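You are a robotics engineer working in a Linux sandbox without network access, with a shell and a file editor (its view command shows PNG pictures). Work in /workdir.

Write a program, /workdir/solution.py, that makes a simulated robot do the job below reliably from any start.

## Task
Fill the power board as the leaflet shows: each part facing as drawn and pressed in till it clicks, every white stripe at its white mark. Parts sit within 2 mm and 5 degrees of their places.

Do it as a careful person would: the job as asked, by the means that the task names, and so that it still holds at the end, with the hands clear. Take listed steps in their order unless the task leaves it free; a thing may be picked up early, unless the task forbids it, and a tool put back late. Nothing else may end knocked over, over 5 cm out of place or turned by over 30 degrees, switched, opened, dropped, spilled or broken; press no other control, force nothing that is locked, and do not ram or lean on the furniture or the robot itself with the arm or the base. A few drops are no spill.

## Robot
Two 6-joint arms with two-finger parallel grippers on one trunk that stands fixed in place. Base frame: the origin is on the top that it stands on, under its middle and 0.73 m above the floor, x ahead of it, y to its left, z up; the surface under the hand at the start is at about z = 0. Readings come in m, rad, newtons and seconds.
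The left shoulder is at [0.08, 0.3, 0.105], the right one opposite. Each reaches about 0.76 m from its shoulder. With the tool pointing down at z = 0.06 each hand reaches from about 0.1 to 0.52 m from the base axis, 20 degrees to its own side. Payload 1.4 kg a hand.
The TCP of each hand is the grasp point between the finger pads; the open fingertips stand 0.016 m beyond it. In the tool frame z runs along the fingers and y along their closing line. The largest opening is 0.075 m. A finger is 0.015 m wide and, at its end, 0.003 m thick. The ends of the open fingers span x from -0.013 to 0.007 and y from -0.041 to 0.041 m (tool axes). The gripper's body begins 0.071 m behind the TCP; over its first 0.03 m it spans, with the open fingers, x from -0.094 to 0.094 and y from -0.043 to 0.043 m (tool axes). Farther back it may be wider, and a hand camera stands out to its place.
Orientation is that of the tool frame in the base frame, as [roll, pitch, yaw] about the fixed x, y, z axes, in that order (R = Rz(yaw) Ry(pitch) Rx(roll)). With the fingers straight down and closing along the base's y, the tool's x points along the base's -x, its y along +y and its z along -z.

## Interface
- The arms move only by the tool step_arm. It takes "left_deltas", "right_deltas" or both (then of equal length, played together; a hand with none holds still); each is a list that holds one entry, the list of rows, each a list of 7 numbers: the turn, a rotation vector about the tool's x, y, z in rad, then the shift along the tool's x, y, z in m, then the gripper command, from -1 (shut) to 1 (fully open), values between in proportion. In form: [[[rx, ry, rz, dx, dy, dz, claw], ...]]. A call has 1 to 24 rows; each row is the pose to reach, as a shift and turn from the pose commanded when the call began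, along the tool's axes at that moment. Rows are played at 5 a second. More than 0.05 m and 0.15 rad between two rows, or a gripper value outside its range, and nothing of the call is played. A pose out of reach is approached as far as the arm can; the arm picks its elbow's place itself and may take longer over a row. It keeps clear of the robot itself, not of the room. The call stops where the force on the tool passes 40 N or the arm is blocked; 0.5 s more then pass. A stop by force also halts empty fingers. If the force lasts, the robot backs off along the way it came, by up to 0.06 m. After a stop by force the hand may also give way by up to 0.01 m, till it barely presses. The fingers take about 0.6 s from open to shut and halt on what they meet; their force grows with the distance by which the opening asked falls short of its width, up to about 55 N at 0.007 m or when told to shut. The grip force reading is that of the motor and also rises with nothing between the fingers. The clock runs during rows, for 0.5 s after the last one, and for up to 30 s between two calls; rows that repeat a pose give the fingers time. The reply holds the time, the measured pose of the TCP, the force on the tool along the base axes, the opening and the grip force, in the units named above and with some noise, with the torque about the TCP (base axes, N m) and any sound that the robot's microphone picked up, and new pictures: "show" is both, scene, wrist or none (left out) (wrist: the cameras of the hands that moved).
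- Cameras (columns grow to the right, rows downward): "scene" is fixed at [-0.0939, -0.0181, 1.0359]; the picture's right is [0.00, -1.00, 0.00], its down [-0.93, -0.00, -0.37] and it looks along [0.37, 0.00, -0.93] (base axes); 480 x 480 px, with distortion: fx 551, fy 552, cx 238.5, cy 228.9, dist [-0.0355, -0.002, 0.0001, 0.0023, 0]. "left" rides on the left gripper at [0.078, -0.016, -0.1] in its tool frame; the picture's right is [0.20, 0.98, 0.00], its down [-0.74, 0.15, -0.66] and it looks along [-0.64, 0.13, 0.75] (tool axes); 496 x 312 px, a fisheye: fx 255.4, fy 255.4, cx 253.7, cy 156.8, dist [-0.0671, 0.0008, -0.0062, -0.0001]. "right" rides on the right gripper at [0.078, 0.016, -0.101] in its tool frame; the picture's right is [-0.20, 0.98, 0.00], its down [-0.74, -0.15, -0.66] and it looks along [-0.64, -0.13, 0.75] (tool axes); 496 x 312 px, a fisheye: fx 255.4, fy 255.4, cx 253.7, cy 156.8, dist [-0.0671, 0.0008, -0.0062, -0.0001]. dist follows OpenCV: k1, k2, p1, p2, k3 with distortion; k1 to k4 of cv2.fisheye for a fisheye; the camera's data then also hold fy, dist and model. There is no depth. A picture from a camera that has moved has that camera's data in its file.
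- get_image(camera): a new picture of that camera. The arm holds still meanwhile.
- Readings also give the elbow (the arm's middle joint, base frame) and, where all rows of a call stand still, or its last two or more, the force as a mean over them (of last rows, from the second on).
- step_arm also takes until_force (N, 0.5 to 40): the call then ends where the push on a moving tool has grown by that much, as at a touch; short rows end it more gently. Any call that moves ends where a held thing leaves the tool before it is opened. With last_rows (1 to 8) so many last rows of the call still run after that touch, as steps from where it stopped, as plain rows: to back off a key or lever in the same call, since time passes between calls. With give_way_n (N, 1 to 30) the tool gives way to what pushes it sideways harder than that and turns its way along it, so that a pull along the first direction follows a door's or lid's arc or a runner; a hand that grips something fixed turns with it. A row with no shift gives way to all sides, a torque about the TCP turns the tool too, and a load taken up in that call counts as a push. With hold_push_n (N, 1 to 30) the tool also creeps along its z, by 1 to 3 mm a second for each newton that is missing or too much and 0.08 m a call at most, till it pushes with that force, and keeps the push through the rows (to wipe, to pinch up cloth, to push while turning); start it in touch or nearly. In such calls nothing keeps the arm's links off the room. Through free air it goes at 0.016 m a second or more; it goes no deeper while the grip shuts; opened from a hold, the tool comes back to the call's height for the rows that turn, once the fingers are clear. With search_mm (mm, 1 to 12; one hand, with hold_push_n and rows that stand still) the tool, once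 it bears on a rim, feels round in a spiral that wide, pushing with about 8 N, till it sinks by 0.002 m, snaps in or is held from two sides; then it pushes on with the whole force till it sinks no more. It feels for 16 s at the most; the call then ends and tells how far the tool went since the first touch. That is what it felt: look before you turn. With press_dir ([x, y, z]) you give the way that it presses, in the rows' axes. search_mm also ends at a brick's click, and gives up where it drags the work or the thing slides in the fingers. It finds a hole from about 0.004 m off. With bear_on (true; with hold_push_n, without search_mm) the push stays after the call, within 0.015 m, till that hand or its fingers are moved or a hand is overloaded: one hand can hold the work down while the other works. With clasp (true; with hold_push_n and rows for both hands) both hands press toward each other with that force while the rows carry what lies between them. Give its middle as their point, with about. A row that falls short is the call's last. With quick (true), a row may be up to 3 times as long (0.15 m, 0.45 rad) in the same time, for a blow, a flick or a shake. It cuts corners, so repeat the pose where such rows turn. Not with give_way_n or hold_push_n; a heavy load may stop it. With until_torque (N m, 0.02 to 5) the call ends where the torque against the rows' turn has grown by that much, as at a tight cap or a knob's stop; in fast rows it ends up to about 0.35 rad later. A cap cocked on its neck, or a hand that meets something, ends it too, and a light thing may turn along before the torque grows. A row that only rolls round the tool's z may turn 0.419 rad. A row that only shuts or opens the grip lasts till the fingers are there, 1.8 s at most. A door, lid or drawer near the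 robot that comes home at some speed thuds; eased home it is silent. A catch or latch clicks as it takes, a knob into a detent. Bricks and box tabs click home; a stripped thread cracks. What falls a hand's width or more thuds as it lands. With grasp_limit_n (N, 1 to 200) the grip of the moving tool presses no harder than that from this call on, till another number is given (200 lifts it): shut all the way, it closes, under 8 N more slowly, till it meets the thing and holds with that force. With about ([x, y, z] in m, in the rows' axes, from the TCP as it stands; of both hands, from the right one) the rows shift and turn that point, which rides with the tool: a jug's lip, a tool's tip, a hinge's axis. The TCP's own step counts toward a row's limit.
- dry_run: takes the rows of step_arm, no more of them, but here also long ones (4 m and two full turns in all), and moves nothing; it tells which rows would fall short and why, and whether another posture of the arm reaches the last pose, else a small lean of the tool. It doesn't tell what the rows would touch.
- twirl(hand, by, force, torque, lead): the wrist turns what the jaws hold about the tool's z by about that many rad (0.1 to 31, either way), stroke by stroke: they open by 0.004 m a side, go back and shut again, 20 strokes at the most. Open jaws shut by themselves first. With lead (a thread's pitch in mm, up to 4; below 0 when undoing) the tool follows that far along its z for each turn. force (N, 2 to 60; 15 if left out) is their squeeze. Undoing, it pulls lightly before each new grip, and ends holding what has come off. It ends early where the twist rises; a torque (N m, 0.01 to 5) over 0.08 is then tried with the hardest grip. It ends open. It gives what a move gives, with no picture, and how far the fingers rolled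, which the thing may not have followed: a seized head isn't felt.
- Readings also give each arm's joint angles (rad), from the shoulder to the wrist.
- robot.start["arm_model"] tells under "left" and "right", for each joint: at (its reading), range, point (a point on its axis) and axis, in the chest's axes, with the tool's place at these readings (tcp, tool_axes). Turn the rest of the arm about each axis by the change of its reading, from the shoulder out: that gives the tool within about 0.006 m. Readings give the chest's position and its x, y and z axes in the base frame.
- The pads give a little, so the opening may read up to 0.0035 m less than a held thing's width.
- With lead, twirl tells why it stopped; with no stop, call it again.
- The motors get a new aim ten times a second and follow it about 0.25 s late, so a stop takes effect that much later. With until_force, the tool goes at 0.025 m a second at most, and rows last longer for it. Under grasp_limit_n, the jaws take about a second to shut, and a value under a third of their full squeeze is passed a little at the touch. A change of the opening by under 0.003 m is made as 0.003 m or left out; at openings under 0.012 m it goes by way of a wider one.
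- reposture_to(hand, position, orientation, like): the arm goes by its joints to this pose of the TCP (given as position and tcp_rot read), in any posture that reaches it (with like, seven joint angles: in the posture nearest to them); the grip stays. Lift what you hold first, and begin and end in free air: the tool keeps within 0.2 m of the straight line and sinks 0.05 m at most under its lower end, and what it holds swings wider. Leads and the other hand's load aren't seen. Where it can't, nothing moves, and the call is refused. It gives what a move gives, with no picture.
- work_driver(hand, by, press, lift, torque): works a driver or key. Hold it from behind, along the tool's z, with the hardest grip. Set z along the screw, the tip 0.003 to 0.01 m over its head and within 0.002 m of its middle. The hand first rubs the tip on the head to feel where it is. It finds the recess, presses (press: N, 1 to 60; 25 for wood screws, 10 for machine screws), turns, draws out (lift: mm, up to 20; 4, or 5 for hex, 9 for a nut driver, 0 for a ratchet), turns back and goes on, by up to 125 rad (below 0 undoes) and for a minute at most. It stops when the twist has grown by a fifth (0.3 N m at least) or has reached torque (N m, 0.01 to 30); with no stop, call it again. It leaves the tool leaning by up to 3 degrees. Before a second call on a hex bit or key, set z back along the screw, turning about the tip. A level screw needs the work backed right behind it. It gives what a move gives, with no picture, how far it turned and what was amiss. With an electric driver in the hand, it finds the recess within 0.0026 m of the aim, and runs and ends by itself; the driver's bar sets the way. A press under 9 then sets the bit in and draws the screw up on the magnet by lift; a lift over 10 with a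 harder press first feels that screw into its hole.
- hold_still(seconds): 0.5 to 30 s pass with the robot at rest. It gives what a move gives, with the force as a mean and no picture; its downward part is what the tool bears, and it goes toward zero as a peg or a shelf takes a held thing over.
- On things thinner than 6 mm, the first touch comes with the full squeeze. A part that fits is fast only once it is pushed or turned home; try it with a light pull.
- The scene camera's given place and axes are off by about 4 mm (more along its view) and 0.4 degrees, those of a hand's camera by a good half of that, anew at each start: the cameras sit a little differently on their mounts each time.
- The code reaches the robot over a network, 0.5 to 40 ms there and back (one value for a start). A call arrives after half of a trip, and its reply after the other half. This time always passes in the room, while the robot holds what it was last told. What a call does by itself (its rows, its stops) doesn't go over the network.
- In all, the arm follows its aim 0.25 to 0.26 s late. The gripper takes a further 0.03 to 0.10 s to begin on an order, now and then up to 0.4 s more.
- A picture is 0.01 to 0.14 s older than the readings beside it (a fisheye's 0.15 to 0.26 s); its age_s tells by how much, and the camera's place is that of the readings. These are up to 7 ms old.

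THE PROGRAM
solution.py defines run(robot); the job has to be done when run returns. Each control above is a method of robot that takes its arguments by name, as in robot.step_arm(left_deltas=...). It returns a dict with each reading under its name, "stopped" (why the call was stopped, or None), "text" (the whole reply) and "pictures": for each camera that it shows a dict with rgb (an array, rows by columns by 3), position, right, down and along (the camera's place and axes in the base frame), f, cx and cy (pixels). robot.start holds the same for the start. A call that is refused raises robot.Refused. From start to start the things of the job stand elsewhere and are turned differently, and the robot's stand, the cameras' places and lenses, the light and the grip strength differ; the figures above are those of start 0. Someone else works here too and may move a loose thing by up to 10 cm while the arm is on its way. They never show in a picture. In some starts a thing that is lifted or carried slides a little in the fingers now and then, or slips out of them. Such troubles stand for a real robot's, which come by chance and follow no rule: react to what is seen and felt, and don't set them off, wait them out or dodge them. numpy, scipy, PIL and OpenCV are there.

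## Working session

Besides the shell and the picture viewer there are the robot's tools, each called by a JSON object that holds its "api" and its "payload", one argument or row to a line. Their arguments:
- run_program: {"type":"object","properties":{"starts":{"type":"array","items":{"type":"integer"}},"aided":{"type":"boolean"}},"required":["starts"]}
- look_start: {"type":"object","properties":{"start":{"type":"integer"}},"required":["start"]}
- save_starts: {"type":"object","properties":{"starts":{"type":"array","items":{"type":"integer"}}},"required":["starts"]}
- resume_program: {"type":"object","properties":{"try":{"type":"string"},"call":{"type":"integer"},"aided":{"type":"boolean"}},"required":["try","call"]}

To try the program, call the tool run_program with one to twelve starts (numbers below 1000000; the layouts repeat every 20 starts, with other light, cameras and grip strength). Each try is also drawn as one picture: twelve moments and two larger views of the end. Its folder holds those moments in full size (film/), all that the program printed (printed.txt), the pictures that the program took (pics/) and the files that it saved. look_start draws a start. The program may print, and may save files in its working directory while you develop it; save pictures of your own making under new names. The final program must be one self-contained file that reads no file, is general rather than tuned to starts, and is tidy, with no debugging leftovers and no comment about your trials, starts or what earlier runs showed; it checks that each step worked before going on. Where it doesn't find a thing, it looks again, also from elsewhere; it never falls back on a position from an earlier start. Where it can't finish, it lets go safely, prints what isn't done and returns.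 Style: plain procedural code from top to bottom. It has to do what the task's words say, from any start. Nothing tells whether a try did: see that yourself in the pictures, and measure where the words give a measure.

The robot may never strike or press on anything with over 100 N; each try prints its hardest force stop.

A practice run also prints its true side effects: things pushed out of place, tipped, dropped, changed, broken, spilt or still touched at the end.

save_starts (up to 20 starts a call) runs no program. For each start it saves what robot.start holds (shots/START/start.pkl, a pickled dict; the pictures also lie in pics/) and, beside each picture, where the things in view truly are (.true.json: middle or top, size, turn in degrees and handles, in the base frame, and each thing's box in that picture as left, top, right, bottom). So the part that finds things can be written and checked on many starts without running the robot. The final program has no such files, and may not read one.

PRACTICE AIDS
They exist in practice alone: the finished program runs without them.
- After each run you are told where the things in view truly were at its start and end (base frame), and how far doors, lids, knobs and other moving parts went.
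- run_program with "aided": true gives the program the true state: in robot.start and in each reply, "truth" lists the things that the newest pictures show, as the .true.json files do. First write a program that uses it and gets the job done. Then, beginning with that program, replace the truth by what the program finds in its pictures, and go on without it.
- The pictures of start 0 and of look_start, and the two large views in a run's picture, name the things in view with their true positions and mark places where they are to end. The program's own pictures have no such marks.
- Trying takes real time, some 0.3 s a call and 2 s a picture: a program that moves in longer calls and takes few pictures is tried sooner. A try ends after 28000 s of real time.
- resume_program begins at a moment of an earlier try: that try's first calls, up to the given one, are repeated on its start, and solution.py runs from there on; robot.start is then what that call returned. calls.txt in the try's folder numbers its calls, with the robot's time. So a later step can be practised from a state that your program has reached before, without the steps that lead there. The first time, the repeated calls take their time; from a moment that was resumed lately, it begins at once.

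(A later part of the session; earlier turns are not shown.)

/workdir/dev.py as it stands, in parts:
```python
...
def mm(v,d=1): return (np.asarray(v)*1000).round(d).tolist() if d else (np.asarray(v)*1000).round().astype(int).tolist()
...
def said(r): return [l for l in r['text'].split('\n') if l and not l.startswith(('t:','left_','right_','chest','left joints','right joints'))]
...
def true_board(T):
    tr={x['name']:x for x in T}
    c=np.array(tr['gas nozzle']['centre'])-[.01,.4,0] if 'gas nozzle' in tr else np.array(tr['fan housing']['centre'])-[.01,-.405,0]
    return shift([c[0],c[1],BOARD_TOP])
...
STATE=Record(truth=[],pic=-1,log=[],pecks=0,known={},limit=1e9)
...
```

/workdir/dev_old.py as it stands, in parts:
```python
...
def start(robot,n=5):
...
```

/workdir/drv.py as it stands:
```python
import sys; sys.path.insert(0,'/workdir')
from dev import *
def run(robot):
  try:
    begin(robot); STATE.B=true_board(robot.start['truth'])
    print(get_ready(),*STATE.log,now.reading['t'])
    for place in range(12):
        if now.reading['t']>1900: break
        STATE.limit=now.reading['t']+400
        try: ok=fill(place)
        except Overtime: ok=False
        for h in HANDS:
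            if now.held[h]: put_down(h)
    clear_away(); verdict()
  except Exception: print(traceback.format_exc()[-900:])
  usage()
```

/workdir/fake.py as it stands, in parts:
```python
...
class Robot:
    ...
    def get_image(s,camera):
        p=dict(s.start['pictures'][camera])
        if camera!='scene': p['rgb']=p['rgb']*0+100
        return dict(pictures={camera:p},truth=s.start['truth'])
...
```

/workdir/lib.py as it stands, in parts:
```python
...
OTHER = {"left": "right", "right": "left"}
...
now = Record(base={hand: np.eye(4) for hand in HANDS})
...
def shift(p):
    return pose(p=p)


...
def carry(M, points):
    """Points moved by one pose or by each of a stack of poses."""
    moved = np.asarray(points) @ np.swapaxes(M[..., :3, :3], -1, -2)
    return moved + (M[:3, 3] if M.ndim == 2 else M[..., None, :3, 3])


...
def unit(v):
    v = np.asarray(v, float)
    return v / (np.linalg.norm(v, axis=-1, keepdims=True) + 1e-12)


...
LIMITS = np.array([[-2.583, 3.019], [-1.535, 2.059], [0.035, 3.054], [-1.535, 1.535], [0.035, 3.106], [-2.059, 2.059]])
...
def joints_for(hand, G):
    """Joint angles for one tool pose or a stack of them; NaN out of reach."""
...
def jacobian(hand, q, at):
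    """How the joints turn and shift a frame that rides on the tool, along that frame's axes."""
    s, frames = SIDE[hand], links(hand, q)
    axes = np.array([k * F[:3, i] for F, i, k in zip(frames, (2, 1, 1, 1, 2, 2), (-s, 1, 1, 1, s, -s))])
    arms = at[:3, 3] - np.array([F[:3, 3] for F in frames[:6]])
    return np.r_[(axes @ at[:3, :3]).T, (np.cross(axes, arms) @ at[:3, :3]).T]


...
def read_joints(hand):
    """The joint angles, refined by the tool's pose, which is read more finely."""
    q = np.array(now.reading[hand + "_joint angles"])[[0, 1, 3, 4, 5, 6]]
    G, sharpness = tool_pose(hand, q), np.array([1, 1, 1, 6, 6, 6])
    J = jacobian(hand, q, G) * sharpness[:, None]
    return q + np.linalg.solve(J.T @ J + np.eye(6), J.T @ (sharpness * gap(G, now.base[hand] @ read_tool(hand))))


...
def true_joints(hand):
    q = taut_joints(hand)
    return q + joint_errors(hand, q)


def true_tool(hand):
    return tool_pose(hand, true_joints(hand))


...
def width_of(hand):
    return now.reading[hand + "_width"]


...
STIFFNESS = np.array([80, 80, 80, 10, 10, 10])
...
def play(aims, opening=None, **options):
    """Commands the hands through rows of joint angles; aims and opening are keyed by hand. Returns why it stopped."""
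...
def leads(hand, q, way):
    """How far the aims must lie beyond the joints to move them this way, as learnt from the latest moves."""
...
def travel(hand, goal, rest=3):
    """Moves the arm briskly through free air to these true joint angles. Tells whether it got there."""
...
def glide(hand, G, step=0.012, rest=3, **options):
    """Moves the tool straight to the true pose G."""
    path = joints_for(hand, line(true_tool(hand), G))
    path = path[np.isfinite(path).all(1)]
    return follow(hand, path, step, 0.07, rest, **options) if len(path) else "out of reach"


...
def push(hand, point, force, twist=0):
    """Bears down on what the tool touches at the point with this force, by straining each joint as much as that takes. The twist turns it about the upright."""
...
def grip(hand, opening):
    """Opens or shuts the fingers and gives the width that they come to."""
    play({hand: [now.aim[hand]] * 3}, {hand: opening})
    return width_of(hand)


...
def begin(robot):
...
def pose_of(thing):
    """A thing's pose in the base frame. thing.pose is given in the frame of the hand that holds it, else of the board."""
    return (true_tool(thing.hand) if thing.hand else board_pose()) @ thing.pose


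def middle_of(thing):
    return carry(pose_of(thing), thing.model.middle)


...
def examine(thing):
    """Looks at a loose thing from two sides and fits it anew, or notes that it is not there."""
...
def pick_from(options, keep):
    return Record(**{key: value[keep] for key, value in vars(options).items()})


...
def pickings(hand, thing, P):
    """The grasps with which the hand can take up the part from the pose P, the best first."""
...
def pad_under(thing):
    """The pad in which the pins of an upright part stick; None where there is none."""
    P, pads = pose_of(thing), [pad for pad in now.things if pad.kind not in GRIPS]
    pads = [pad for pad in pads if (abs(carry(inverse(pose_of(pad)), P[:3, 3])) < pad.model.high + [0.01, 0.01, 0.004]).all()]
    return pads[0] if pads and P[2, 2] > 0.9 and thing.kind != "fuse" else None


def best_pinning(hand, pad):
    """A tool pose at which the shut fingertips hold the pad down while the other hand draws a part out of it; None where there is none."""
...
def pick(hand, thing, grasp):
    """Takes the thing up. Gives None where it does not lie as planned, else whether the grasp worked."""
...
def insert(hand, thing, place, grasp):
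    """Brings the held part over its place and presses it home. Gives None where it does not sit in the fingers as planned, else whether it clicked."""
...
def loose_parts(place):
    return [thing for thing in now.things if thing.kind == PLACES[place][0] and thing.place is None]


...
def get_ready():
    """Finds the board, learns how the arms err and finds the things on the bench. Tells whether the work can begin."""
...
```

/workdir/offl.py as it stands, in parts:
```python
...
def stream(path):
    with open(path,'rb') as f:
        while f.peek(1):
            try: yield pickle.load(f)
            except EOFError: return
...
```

```bash
cd /workdir; grep -n -A4 '"choke"' src/05_shapes.py | head -20; cat > /tmp/v1.py <<'E'
from offl import *
ims=[]
for n,vd in enumerate(stream('runs/024_start34/views.pkl')):
    if n in (94,95,98,99,102,103):
        ims.append(cv2.resize(vd['rgb'][:260,100:400],None,fx=1.6,fy=1.6,interpolation=cv2.INTER_CUBIC))
    if n>103: break
cv2.imwrite('v/a.png',np.vstack([np.hstack(ims[:3]),np.hstack(ims[3:])])[...,::-1])
E
PYTHONPATH=.:$PYTHONPATH python /tmp/v1.py
```

```text
39:    "choke": [box("black", (-9, 9), (-16, 16), (0, 3)), rod("winding", 0, (0, 18.3), 14.6, (-6, 6), 20), rod("black", 0, (0, 18.3), 5, (-6.1, 6.1), 8), *pins((0, 9), (0, -9))],
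40-    "transformer": [box("black", (-16, 16), (-21, 21), (0, 5)), box("black", (-8, 8), (-21, 21), (5, 38)),
41-                    rounded_box("yellow", (-15, 15), (-14.2, 14.2), (9.5, 31.5), 4), box("white", (-16.2, -12), (-4, 4), (0.5, 5.2)),
42-                    *pins((11, 7), (11, -7), (-11, 14), (-11, -14))],
43-    "control card": [box("red", (-0.8, 0.8), (-27, 27), (0, 40)), box("gold", (-1, 1), (-26, 26), (0.2, 7)),
```

View /workdir/v/a.png

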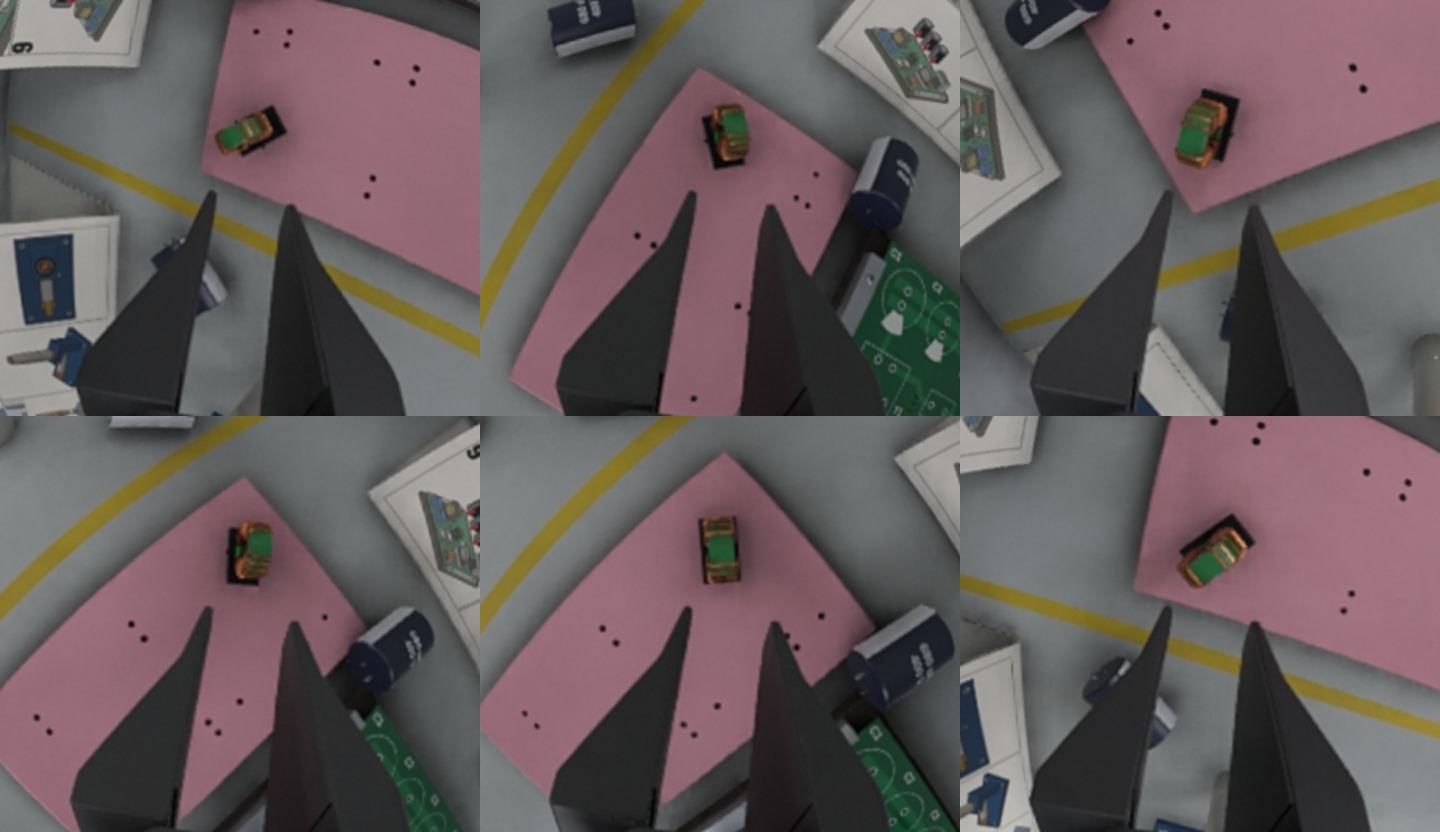

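```bash
cd /workdir; cat > solution.py <<'E'
import sys; sys.path.insert(0,'/workdir')
from dev import *
import lib
V=int(os.getcwd().split('start')[-1])//20%4
def state(tag,hand):
    r=now.robot.get_image(camera=hand); T={t['name']:t for t in r['truth']}; c=T.get('ring choke',{}); p=T.get('pink parts pad',{})
    print(tag,'choke',c.get('centre'),c.get('yaw'),c.get('tilt'),'pad',p.get('centre'),p.get('yaw'),p.get('tilt'),'z%.1f'%(true_tool(hand)[2,3]*1000),now.reading[hand+'_ft_force'],said(now.reading) or '',flush=True)
def wrench(hand,point,force,torque,rows=1):
    q,J=read_joints(hand),jacobian(hand,true_joints(hand),shift(point))
    strain=np.r_[torque,force]@J/STIFFNESS
    way=np.clip(strain/0.01,-1,1)*[1,1,1,0,0,0]
    aim=np.clip(q+strain+leads(hand,q,way),LIMITS[:,0]+.003,LIMITS[:,1]-.003)
    count=max(3,int(abs(aim-now.aim[hand]).sum()/0.1)+1); now.strained[hand]=True
    return play({hand:[*np.linspace(now.aim[hand],aim,count+1)[1:],*[aim]*rows]})
class Done(Exception): pass
def pull_out(hand,pad):
    thing=now.held[hand]; other=OTHER[hand]; P=pose_of(thing); state('start',hand); print('w',width_of(hand))
    inward=unit((pose_of(pad)[:3,3]-P[:3,3])*[1,1,0])
    if V in (1,2):
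        d=P[:3,1 if V==1 else 0]; d=d*np.sign(d@inward); half=.016 if V==1 else .009
        for tau in (0,.15,.3,.45,.6,.8,1.0):
            pivot=pose_of(thing)[:3,3]+half*d
            wrench(hand,pivot,-12*Z,tau*np.cross(Z,d)); state(f'tau{tau}',hand)
            if pose_of(thing)[2,2]<np.cos(.6): break
        wrench(hand,pivot,0*Z,0*Z); glide(hand,shift(.03*Z)@true_tool(hand),free=False); state('lift',hand)
    else:
        grip(other,0); G=best_pinning(other,pad); print('pin',None if G is None else mm(G[:3,3]-P[:3,3]))
        if G is not None and travel(other,joints_for(other,shift(.035*Z)@G)):
            glide(other,G,.008,free=False); push(other,carry(G,.016*Z),26)
            for f in (8,12,16,20,25):
                for tw in ((0,) if V==0 else (.25,-.25)):
                    wrench(hand,P[:3,3],f*Z,tw*Z,5); state(f'f{f} {tw}',hand)
                if pose_of(thing)[2,3]>P[2,3]+.02: break
    raise Done
lib.pull_out=pull_out
def run(robot):
  try:
    begin(robot); STATE.B=true_board(robot.start['truth']); get_ready()
    thing=loose_parts(5)[0]; examine(thing)
    for _ in range(4):
        hand='left'; o=pickings(hand,thing,pose_of(thing)); o=pick_from(o,(o.width<.02))
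        if V in (0,3):
            inward=unit((pose_of(pad_under(thing))[:3,3]-middle_of(thing))*[1,1,0])
            o=pick_from(o,np.argsort(o.cost-12*o.G[:,:3,2]@unit(inward-Y)))
        print(pick(hand,thing,pick_from(o,0)))
  except Done: pass
  except Exception: print(traceback.format_exc()[-900:])
E
```

```text
(no output)
```

{"api": "run_program", "payload": {
  "starts": [14,34,54,74],
  "aided": true
}}

```text
start 14: the program ran to its end; ended at 180 s after 98 calls; force stops 0; side effects: pcb pad pink is still touched; pcb choke is still touched; picture: runs/025_start14/film.png
truly, at the start (base frame, m): striped capacitor middle [0.444, 0.237, 0.018], turned -40.0 degrees; striped capacitor middle [0.157, -0.07, 0.018], turned 85.0 degrees; striped capacitor middle [0.452, 0.031, 0.022], turned -58.0 degrees; board relay middle [0.327, 0.215, 0.008], turned 173.0 degrees; board relay middle [0.487, -0.065, 0.008], turned -119.0 degrees; ring choke middle [0.419, 0.128, 0.026], turned 44.0 degrees; finned rectifier middle [0.513, -0.367, 0.013], turned -78.0 degrees; board transformer middle [0.501, -0.141, 0.022], turned 89.0 degrees; terminal block middle [0.123, -0.173, 0.008], turned 117.0 degrees; cartridge fuse middle [0.219, -0.114, 0.005], turned -32.0 degrees; cartridge fuse middle [0.353, -0.415, 0.005], turned -154.0 degrees; control card middle [0.176, -0.28, 0.006], turned -159.0 degrees; gas nozzle middle [0.36, 0.3, 0.039], turned -90.0 degrees; grey parts pad middle [0.35, -0.305, 0.011], turned -90.0 degrees; copper contact tip middle [0.26, 0.355, 0.021], turned -90.0 degrees; contact tip rack middle [0.26, 0.355, 0.006], turned -90.0 degrees
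truly, at the end (base frame, m): striped capacitor middle [0.444, 0.237, 0.018], turned -40.0 degrees; striped capacitor middle [0.157, -0.07, 0.018], turned 85.0 degrees; striped capacitor middle [0.451, 0.031, 0.022], turned -62.0 degrees; board relay middle [0.327, 0.215, 0.008], turned 173.0 degrees; board relay middle [0.487, -0.065, 0.008], turned -119.0 degrees; ring choke middle [0.414, 0.12, 0.056], turned 53.0 degrees; finned rectifier middle [0.513, -0.367, 0.013], turned -78.0 degrees; board transformer middle [0.501, -0.141, 0.022], turned 89.0 degrees; terminal block middle [0.123, -0.173, 0.008], turned 117.0 degrees; cartridge fuse middle [0.219, -0.114, 0.005], turned -32.0 degrees; cartridge fuse middle [0.353, -0.415, 0.005], turned -154.0 degrees; pink parts pad middle [0.346, 0.104, 0.006], turned -89.0 degrees; gas nozzle middle [0.36, 0.3, 0.039], turned -90.0 degrees; copper contact tip middle [0.26, 0.355, 0.021], turned -90.0 degrees; contact tip rack middle [0.26, 0.355, 0.006], turned -90.0 degrees; power board leaflet middle [0.624, -0.1, 0.133], turned -90.0 degrees
start choke [0.415, 0.13, 0.026] 50.0 1 pad [0.346, 0.105, 0.006] -89.0 0 z51.0 [-0.3, 1.4, 3.9] 
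w 0.0129
pin [-47.7, -28.4, 18.6]
f8 0 choke [0.413, 0.129, 0.028] 52.0 6 pad [0.346, 0.104, 0.006] -89.0 0 z54.0 [1.5, 1.2, -8.2] 
f12 0 choke [0.414, 0.12, 0.054] 53.0 11 pad [0.346, 0.104, 0.006] -89.0 0 z75.3 [1.0, 0.6, -4.3]

start 34: the program ran to its end; ended at 181 s after 105 calls; force stops 0; side effects: pcb choke is still touched; picture: runs/025_start34/film.png
truly, at the start (base frame, m): striped capacitor middle [0.444, 0.237, 0.018], turned -40.0 degrees; striped capacitor middle [0.157, -0.07, 0.018], turned 85.0 degrees; striped capacitor middle [0.452, 0.031, 0.022], turned -58.0 degrees; board relay middle [0.327, 0.215, 0.008], turned 173.0 degrees; board relay middle [0.487, -0.065, 0.008], turned -119.0 degrees; ring choke middle [0.419, 0.128, 0.026], turned 44.0 degrees; finned rectifier middle [0.513, -0.367, 0.013], turned -78.0 degrees; board transformer middle [0.501, -0.141, 0.022], turned 89.0 degrees; terminal block middle [0.123, -0.173, 0.008], turned 117.0 degrees; cartridge fuse middle [0.219, -0.114, 0.005], turned -32.0 degrees; cartridge fuse middle [0.353, -0.415, 0.005], turned -154.0 degrees; control card middle [0.176, -0.28, 0.006], turned -159.0 degrees; gas nozzle middle [0.36, 0.3, 0.039], turned -90.0 degrees; grey parts pad middle [0.35, -0.305, 0.011], turned -90.0 degrees; copper contact tip middle [0.26, 0.355, 0.021], turned -90.0 degrees; contact tip rack middle [0.26, 0.355, 0.006], turned -90.0 degrees
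truly, at the end (base frame, m): striped capacitor middle [0.444, 0.237, 0.018], turned -40.0 degrees; striped capacitor middle [0.157, -0.07, 0.018], turned 85.0 degrees; striped capacitor middle [0.455, 0.023, 0.018], turned -98.0 degrees; board relay middle [0.327, 0.215, 0.008], turned 173.0 degrees; board relay middle [0.487, -0.065, 0.008], turned -119.0 degrees; ring choke middle [0.421, 0.132, 0.047], turned 44.0 degrees; finned rectifier middle [0.513, -0.367, 0.013], turned -78.0 degrees; board transformer middle [0.501, -0.141, 0.022], turned 89.0 degrees; terminal block middle [0.123, -0.173, 0.008], turned 117.0 degrees; cartridge fuse middle [0.219, -0.114, 0.005], turned -32.0 degrees; cartridge fuse middle [0.353, -0.415, 0.005], turned -154.0 degrees; control card middle [0.176, -0.28, 0.006], turned -159.0 degrees; pink parts pad middle [0.351, 0.111, 0.025], turned -90.0 degrees; push rivet middle [0.24, -0.472, 0.014], turned -90.0 degrees; gas nozzle middle [0.36, 0.3, 0.039], turned -90.0 degrees; fan housing middle [0.36, -0.505, 0.021], turned -90.0 degrees
start choke [0.419, 0.129, 0.026] 44.0 1 pad [0.349, 0.106, 0.006] -90.0 0 z31.8 [-1.3, -0.9, 3.8] 
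w 0.0122
tau0 choke [0.419, 0.129, 0.026] 44.0 1 pad [0.349, 0.106, 0.006] -90.0 0 z30.2 [0.1, -0.4, 14.7] 
tau0.15 choke [0.419, 0.129, 0.026] 44.0 1 pad [0.349, 0.106, 0.006] -90.0 0 z30.1 [-2.8, 1.7, 14.2] 
tau0.3 choke [0.419, 0.129, 0.026] 44.0 1 pad [0.349, 0.106, 0.006] -90.0 0 z30.1 [-1.0, 0.4, 14.8] 
tau0.45 choke [0.419, 0.129, 0.026] 44.0 1 pad [0.349, 0.106, 0.006] -90.0 0 z30.0 [-0.8, 0.2, 15.4] 
tau0.6 choke [0.419, 0.129, 0.026] 44.0 1 pad [0.349, 0.106, 0.006] -90.0 0 z30.0 [-2.0, 0.4, 16.1] 
tau0.8 choke [0.419, 0.129, 0.026] 44.0 1 pad [0.349, 0.106, 0.006] -90.0 0 z30.1 [-2.8, 0.3, 16.2] 
tau1.0 choke [0.419, 0.129, 0.026] 44.0 2 pad [0.349, 0.107, 0.006] -90.0 0 z30.3 [-2.3, 0.0, 15.4] 
lift choke [0.421, 0.132, 0.047] 44.0 4 pad [0.351, 0.111, 0.026] -90.0 5 z53.6 [-0.9, 0.4, -5.8]

start 54: the program ran to its end; ended at 186 s after 109 calls; force stops 0; side effects: pcb choke is still touched; picture: runs/025_start54/film.png
truly, at the start (base frame, m): striped capacitor middle [0.444, 0.237, 0.018], turned -40.0 degrees; striped capacitor middle [0.157, -0.07, 0.018], turned 85.0 degrees; striped capacitor middle [0.452, 0.031, 0.022], turned -58.0 degrees; board relay middle [0.327, 0.215, 0.008], turned 173.0 degrees; board relay middle [0.487, -0.065, 0.008], turned -119.0 degrees; ring choke middle [0.419, 0.128, 0.026], turned 44.0 degrees; finned rectifier middle [0.513, -0.367, 0.013], turned -78.0 degrees; board transformer middle [0.501, -0.141, 0.022], turned 89.0 degrees; terminal block middle [0.123, -0.173, 0.008], turned 117.0 degrees; cartridge fuse middle [0.219, -0.114, 0.005], turned -32.0 degrees; cartridge fuse middle [0.353, -0.415, 0.005], turned -154.0 degrees; control card middle [0.176, -0.28, 0.006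], turned -159.0 degrees; gas nozzle middle [0.36, 0.3, 0.039], turned -90.0 degrees; grey parts pad middle [0.35, -0.305, 0.011], turned -90.0 degrees; copper contact tip middle [0.26, 0.355, 0.021], turned -90.0 degrees; contact tip rack middle [0.26, 0.355, 0.006], turned -90.0 degrees
truly, at the end (base frame, m): striped capacitor middle [0.444, 0.237, 0.018], turned -40.0 degrees; striped capacitor middle [0.157, -0.07, 0.018], turned 85.0 degrees; striped capacitor middle [0.453, 0.027, 0.022], turned -79.0 degrees; board relay middle [0.327, 0.215, 0.008], turned 173.0 degrees; board relay middle [0.487, -0.065, 0.008], turned -119.0 degrees; ring choke middle [0.422, 0.13, 0.047], turned 44.0 degrees; finned rectifier middle [0.513, -0.367, 0.013], turned -78.0 degrees; board transformer middle [0.501, -0.141, 0.022], turned 89.0 degrees; terminal block middle [0.123, -0.173, 0.008], turned 117.0 degrees; cartridge fuse middle [0.219, -0.114, 0.005], turned -32.0 degrees; cartridge fuse middle [0.353, -0.415, 0.005], turned -154.0 degrees; control card middle [0.176, -0.28, 0.006], turned -159.0 degrees; pink parts pad middle [0.352, 0.109, 0.027], turned -90.0 degrees; push rivet middle [0.24, -0.472, 0.014], turned -90.0 degrees; gas nozzle middle [0.36, 0.3, 0.039], turned -90.0 degrees; fan housing middle [0.36, -0.505, 0.021], turned -90.0 degrees
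start choke [0.419, 0.128, 0.026] 44.0 1 pad [0.349, 0.105, 0.006] -90.0 0 z34.8 [-2.9, 1.0, 3.8] 
w 0.0122
tau0 choke [0.419, 0.128, 0.026] 44.0 1 pad [0.349, 0.105, 0.006] -90.0 0 z33.3 [-1.0, 0.7, 12.7] 
tau0.15 choke [0.419, 0.128, 0.026] 44.0 1 pad [0.349, 0.105, 0.006] -90.0 0 z33.1 [-4.7, 2.2, 14.0] 
tau0.3 choke [0.419, 0.128, 0.026] 44.0 1 pad [0.349, 0.105, 0.006] -90.0 0 z33.0 [-3.8, 2.8, 14.1] 
tau0.45 choke [0.419, 0.128, 0.026] 44.0 1 pad [0.349, 0.105, 0.006] -90.0 0 z33.1 [-4.2, 3.2, 13.4] 
tau0.6 choke [0.419, 0.128, 0.026] 44.0 1 pad [0.35, 0.105, 0.006] -90.0 0 z33.2 [-6.4, 2.8, 12.7] 
tau0.8 choke [0.419, 0.128, 0.026] 44.0 1 pad [0.35, 0.105, 0.006] -90.0 0 z33.3 [-5.8, 3.0, 12.6] 
tau1.0 choke [0.419, 0.127, 0.026] 44.0 1 pad [0.35, 0.105, 0.006] -90.0 0 z33.1 [-4.9, 4.1, 13.6] 
lift choke [0.422, 0.13, 0.047] 44.0 3 pad [0.352, 0.109, 0.027] -90.0 4 z56.7 [-0.3, 0.1, -6.4]

start 74: the program ran to its end; ended at 247 s after 135 calls; force stops 0; side effects: pcb pad pink is still touched; pcb choke is still touched; picture: runs/025_start74/film.png
truly, at the start (base frame, m): striped capacitor middle [0.444, 0.237, 0.018], turned -40.0 degrees; striped capacitor middle [0.157, -0.07, 0.018], turned 85.0 degrees; striped capacitor middle [0.452, 0.031, 0.022], turned -58.0 degrees; board relay middle [0.327, 0.215, 0.008], turned 173.0 degrees; board relay middle [0.487, -0.065, 0.008], turned -119.0 degrees; ring choke middle [0.419, 0.128, 0.026], turned 44.0 degrees; finned rectifier middle [0.513, -0.367, 0.013], turned -78.0 degrees; board transformer middle [0.501, -0.141, 0.022], turned 89.0 degrees; terminal block middle [0.123, -0.173, 0.008], turned 117.0 degrees; cartridge fuse middle [0.219, -0.114, 0.005], turned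 -32.0 degrees; cartridge fuse middle [0.353, -0.415, 0.005], turned -154.0 degrees; control card middle [0.176, -0.28, 0.006], turned -159.0 degrees; gas nozzle middle [0.36, 0.3, 0.039], turned -90.0 degrees; grey parts pad middle [0.35, -0.305, 0.011], turned -90.0 degrees; copper contact tip middle [0.26, 0.355, 0.021], turned -90.0 degrees; contact tip rack middle [0.26, 0.355, 0.006], turned -90.0 degrees
truly, at the end (base frame, m): striped capacitor middle [0.444, 0.237, 0.018], turned -40.0 degrees; striped capacitor middle [0.157, -0.07, 0.018], turned 85.0 degrees; striped capacitor middle [0.451, 0.032, 0.021], turned -62.0 degrees; board relay middle [0.327, 0.215, 0.008], turned 173.0 degrees; board relay middle [0.487, -0.065, 0.008], turned -119.0 degrees; ring choke middle [0.414, 0.111, 0.095], turned 51.0 degrees; finned rectifier middle [0.513, -0.367, 0.013], turned -78.0 degrees; board transformer middle [0.501, -0.141, 0.022], turned 89.0 degrees; terminal block middle [0.123, -0.173, 0.008], turned 117.0 degrees; cartridge fuse middle [0.219, -0.114, 0.005], turned -32.0 degrees; cartridge fuse middle [0.353, -0.415, 0.005], turned -154.0 degrees; pink parts pad middle [0.348, 0.105, 0.006], turned -89.0 degrees; gas nozzle middle [0.36, 0.3, 0.039], turned -90.0 degrees; copper contact tip middle [0.26, 0.355, 0.021], turned -90.0 degrees; contact tip rack middle [0.26, 0.355, 0.006], turned -90.0 degrees; power board leaflet middle [0.624, -0.1, 0.133], turned -90.0 degrees
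start choke [0.417, 0.129, 0.026] 47.0 1 pad [0.348, 0.105, 0.006] -89.0 0 z43.0 [6.2, -1.2, 0.4] 
w 0.0122
pin [-61.0, -22.2, 15.8]
f8 0.25 choke [0.416, 0.129, 0.027] 48.0 0 pad [0.348, 0.105, 0.006] -89.0 0 z44.6 [1.8, -0.6, -9.5] 
f8 -0.25 choke [0.416, 0.129, 0.027] 48.0 0 pad [0.348, 0.105, 0.006] -89.0 0 z45.0 [-1.0, -0.2, -10.8] 
f12 0.25 choke [0.416, 0.13, 0.028] 49.0 0 pad [0.348, 0.105, 0.006] -89.0 0 z46.4 [2.2, -0.2, -12.6] 
f12 -0.25 choke [0.416, 0.13, 0.028] 49.0 0 pad [0.348, 0.105, 0.006] -89.0 0 z47.1 [1.0, -0.3, -13.0] 
f16 0.25 choke [0.416, 0.13, 0.029] 49.0 0 pad [0.348, 0.105, 0.006] -89.0 0 z48.5 [-2.1, -0.1, -16.2] 
f16 -0.25 choke [0.414, 0.111, 0.095] 51.0 8 pad [0.348, 0.105, 0.006] -89.0 0 z110.8 [-1.5, 1.3, -1.3]
```

```bash
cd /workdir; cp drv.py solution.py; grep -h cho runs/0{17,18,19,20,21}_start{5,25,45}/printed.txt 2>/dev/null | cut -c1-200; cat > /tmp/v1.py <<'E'
from offl import *
ims=[]
for n,vd in enumerate(stream('runs/024_start25/views.pkl')):
    if n in (105,106,107,108,109,110):
        ims.append(cv2.resize(vd['rgb'][:260,100:400],None,fx=1.6,fy=1.6,interpolation=cv2.INTER_CUBIC)); print(n,vd['tag'],[(t['centre'],t['yaw'],t['tilt']) for t in vd['truth'] if 'choke' in t['name']])
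    if n>110: break
cv2.imwrite('v/a.png',np.vstack([np.hstack(ims[:3]),np.hstack(ims[3:])])[...,::-1])
E
PYTHONPATH=.:$PYTHONPATH python /tmp/v1.py; cat src/25_room.py
```

```text
105 examine/take_stock [([0.239, 0.163, 0.028], -125.0, 6)]
106 examine/take_stock [([0.239, 0.163, 0.028], -125.0, 6)]
107 pick/take_up [([0.239, 0.163, 0.028], -125.0, 6)]
108 pick/take_up [([0.239, 0.163, 0.028], -125.0, 6)]
109 examine/take_stock [([0.218, 0.068, 0.015], 101.0, 94)]
110 examine/take_stock [([0.218, 0.068, 0.015], 101.0, 94)]


# ---------------------------------------------------------------- the robot's shape and what it must keep clear of (mm)

FINGER = [(16, -11, 5, 3), (-10, -26, 8, 10), (-35, -56, 8, 19), (-50, -88, 8, 24)]
ARM_BALLS = [(1, 0, 0, 70, 40), (1, 0, 0, 135, 40), (1, 0, 0, 200, 40), (1, 0, 0, 264, 50), (2, 35, 0, 50, 42), (2, 95, 0, 60, 35),
             (2, 145, 0, 60, 33), (2, 195, 0, 60, 33), (2, 245, 0, 60, 43), (3, 35, 0, 35, 38), (3, 74, 0, 55, 38), (4, -5, 0, 0, 38)]
BENCH = [(-79, 79, -121, 121, 14), (-75.5, 75.5, -111, 111, 21.5), (-61, 61, 106, 121, 25), (-61, 61, -121, -106, 25),
         (-6, 26, 384, 416, 80), (-118, -62, 432, 478, 39), (-55, 75, -470, -340, 44), (-131, -89, -533, -347, 27), (-140, 105, -780, -505, 28),
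         (-25, 55, 478, 590, 112), (-140, 60, 480, 700, 25)]
LEAFLETS = [(-800, -352), (-221, 221), (318, 820)]


def finger_balls():
    """Balls (x, y, z, radius) that fill a finger; y runs outward from its pad."""
    table, balls = np.array(FINGER[::-1], float), []
    for z in (14.5, 11, 7, 2, -4, -11, -19, -28, -38, -49):
        low, high, thick = (np.interp(z, table[:, 0], table[:, k]) for k in (1, 2, 3))
        count = int((high - low) / max(0.8 * thick, 5)) + 1
        balls += [(x, thick / 2, z, thick / 2) for x in np.linspace(low + thick / 2, high - thick / 2, count)]
    return np.array(balls) * MM


FINGER_BALLS = finger_balls()


def hand_balls(hand, opening):
    """Balls that fill the gripper, in the tool's frame."""
    body = [(x, y, -73, 18) for x in (-76, -55, -34, -13) for y in (-25, 0, 25)] + [(-44, 0, -103, 32), (-44, 0, -133, 32), (-74, 0, -95, 20)]
    camera = [(x, -SIDE[hand] * x / 5, -116, 9) for x in (-5, 10, 25, 40, 55)] + [(81, -16 * SIDE[hand], -108, 19)]
    finger = FINGER_BALLS + [0, opening / 2, 0, 0]
    return np.concatenate([finger, finger * [1, -1, 1, 1], np.array(body + camera) * MM])


def move_balls(M, balls):
    middles = carry(M, balls[:, :3])
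    return np.concatenate([middles, np.broadcast_to(balls[:, 3:], middles.shape[:-1] + (1,))], -1)


def arm_balls(hand, q):
    frames, balls = links(hand, q), np.array(ARM_BALLS)
    return np.concatenate([move_balls(frames[k], balls[balls[:, 0] == k, 1:] * MM) for k in (1, 2, 3, 4)], -2)


def block(M, low, high):
    """A box between two corners in the frame M: the pose that leads into its own frame, and its half size."""
    low, high = np.array(low) * MM, np.array(high) * MM
    return inverse(M @ shift((low + high) / 2)), (high - low) / 2


def foot_blocks():
    return [block(shift([0.06, y, 0]), *box) for y in (-0.3, 0.3) for box in (((-40, -100, 0), (40, 100, 22)), ((-45, -45, 0), (55, 45, 140)))]


def fixed_blocks():
    """The table, the robot's feet and mast, and the fittings round the board."""
    level, base = board_pose() @ shift(-now.errors[2] * Z), np.eye(4)
    blocks = [block(base, (-2000, -2000, -500), (2000, 2000, 0)), block(base, (-45, -45, 0), (45, 45, 25)),
              block(base, (-25, -25, 0), (25, 25, 900)), *foot_blocks()]
    blocks += [block(level, (x0, y0, 0), (x1, y1, top)) for x0, x1, y0, y1, top in BENCH]
    return blocks + [block(level @ pose(turn(0.55 * Y), [0.176, 0, 0]), (0, y0, 0), (200, y1, 320)) for y0, y1 in LEAFLETS]


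def block_distances(balls, blocks):
    """How far each ball (last axis but one) is from the nearest block."""
    flat = np.nan_to_num(balls.reshape(-1, 4).astype(np.float32))
    low, high = flat[:, :3].min(0), flat[:, :3].max(0)
    nearest = np.full(len(flat), 0.1, np.float32)
    for into, half in blocks:
        if (abs(carry(into, (low + high) / 2)) - half - abs(into[:3, :3]) @ (high - low) / 2).max() < 0.1:
            out = abs(np.float32(into[:3, :3]) @ flat[:, :3].T + np.float32(into[:3, 3:])) - np.float32(half[:, None])
            nearest = np.minimum(nearest, np.sqrt((np.maximum(out, 0) ** 2).sum(0)) + np.minimum(out.max(0), 0))
    return (nearest - flat[:, 3]).reshape(balls.shape[:-1])


def ball_distance(a, b):
    """The least distance between two sets of balls, or between those of two stacks."""
    a, b = a.astype(np.float32), b.astype(np.float32)
    squares = (a[..., :3] ** 2).sum(-1)[..., None] + (b[..., :3] ** 2).sum(-1)[..., None, :] - 2 * a[..., :3] @ np.swapaxes(b[..., :3], -1, -2)
    return (np.sqrt(np.maximum(squares, 0)) - a[..., 3:] - b[..., None, :, 3]).min((-1, -2))


def rough_balls(hand, opening, load=()):
    """Fewer and larger balls round the gripper and its load."""
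    finger = np.array([(-3, 2, 9, 9), (-7, 4, -6, 16), (-8, 8, -28, 18), (-35, 8, -30, 18), (-10, 12, -48, 18), (-42, 12, -50, 18),
                       (-72, 12, -52, 18)]) * MM + [0, opening / 2, 0, 0]
    return np.concatenate([finger, finger * [1, -1, 1, 1], hand_balls(hand, opening)[2 * len(FINGER_BALLS):], np.reshape(load, (-1, 4))])


def width_of(hand):
    return now.reading[hand + "_width"]


def body_balls(hand, q, opening=None):
    tool = rough_balls(hand, width_of(hand) if opening is None else opening, load_balls(hand))
    return np.concatenate([arm_balls(hand, q), move_balls(tool_pose(hand, q), tool)], -2)


def self_room(hand, q, opening):
    """The room that is left before the robot's controller, which goes by the joints' readings, keeps the hand off the feet or its upper arm."""
    frames, balls = links(hand, q - now.errors[ARM_ERRORS[hand]][:6]), rough_balls(hand, opening)
    feet = [block(now.base[hand] @ shift([0.06, y, 0]), (-17, -wide, 0), (17, wide, top)) for y in (-0.3, 0.3) for wide, top in ((82, 48), (17, 150))]
    upper_arm = [block(np.eye(4), (-34, -15, -22), (18, 15, 264))]
    return np.minimum(block_distances(move_balls(frames[-1], balls), feet),
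                      block_distances(move_balls(inverse(frames[1]) @ frames[-1], balls), upper_arm)).min(-1) - 0.018


def clearance(hand, q, blocks, other=None, opening=None):
    """The room round the arm at each set of joint angles. The other arm's balls count as 1 cm larger."""
    opening = width_of(hand) if opening is None else opening
    balls = body_balls(hand, q, opening)
    room = np.minimum(block_distances(balls[..., 2:, :], blocks).min(-1), self_room(hand, q, opening))
    return room if other is None else np.minimum(room, ball_distance(balls, other) - 0.01)


def within_limits(q, margin=0.05):
    return ((q > LIMITS[:, 0] + margin) & (q < LIMITS[:, 1] - margin)).all(-1)


def way_is_free(hand, path, blocks, other, ends):
    """Whether the arm keeps 2 cm clear along the path, or nearly as much as its ends have, near them."""
    fine = np.concatenate([np.linspace(a, b, int(abs(b - a).max() / 0.07) + 2) for a, b in zip(path, path[1:])])
    needed = np.minimum.reduce([np.minimum(room - 0.003 + 0.05 * abs(fine - q).max(1), 0.02) for q, room in ends])
    return all((clearance(hand, fine[k::4], blocks, other) > needed[k::4]).all() for k in (2, 0, 1, 3) if len(fine) > k)


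def find_way(hand, goal, blocks):
    """A path of joint angles to the goal, straight or by way of one or two other postures; None where there is none."""
    start, other = true_joints(hand), body_balls(OTHER[hand], true_joints(OTHER[hand]))
    ends = [(q, clearance(hand, q, blocks, other)) for q in (start, goal)]
    if way_is_free(hand, [start, goal], blocks, other, ends):
        return [goal]
    count = 500
    scatter = now.chance.normal(size=(count, 1, 6)) * now.chance.uniform(0.05, 0.6, (count, 1, 1)) * [0.7, 1, 1, 1, 0.7, 0.7]
    shares = np.sort(now.chance.uniform(-0.3, 1.3, (count, 2, 1)).clip(0, 1), 1)
    vias = start + shares * (goal - start) + scatter
    vias = vias[within_limits(vias).all(1)]
    vias = vias[(clearance(hand, vias, blocks, other) > 0.02).all(1)]
    lengths = [sum(np.linalg.norm(b - a) for a, b in zip([start, *via], [*via, goal])) for via in vias]
    return next(([*via, goal] for via in vias[np.argsort(lengths)] if way_is_free(hand, [start, *via, goal], blocks, other, ends)), None)


def depth_image(view, balls, blocks):
    """For each pixel, how far away the nearest of the balls and blocks is; zero outside the lens's circle."""
    height, width = view.rgb.shape[:2]
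    lines = rays(view.lens, np.stack(np.meshgrid(np.arange(0.5, width, 2), np.arange(0.5, height, 2)), -1)).reshape(-1, 3)
    depth = np.where(lines[:, 2] > 0.5, 9, 0).astype(np.float32)
    for into, half in blocks:
        M = into @ view.camera
        pace = np.float32(M[:3, :3] @ lines.T + 1e-9)
        a, b = np.float32(-half - M[:3, 3])[:, None] / pace, np.float32(half - M[:3, 3])[:, None] / pace
        enter, leave = np.minimum(a, b).max(0), np.maximum(a, b).min(0)
        depth = np.where((enter < leave) & (enter > 0), np.minimum(depth, enter), depth)
    depth = cv2.resize(depth.reshape(height // 2, width // 2), (width, height), interpolation=cv2.INTER_NEAREST)
    nearest, middles = np.full_like(depth, 9), carry(inverse(view.camera), balls[:, :3])
    ranges = np.linalg.norm(middles, axis=1)
    for k in np.argsort(-ranges):
        if ranges[k] > 2 * balls[k, 3] + 0.02 and middles[k, 2] > 0.35 * ranges[k]:
            radius = view.lens["f"] * np.arcsin(balls[k, 3] / ranges[k]) * (1.1 + 0.15 * (1 - middles[k, 2] / ranges[k])) + 2.5
            cv2.circle(nearest, np.round(project(view.lens, middles[k])).astype(int), int(radius), float(ranges[k]), -1)
    return np.minimum(depth, nearest)
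```

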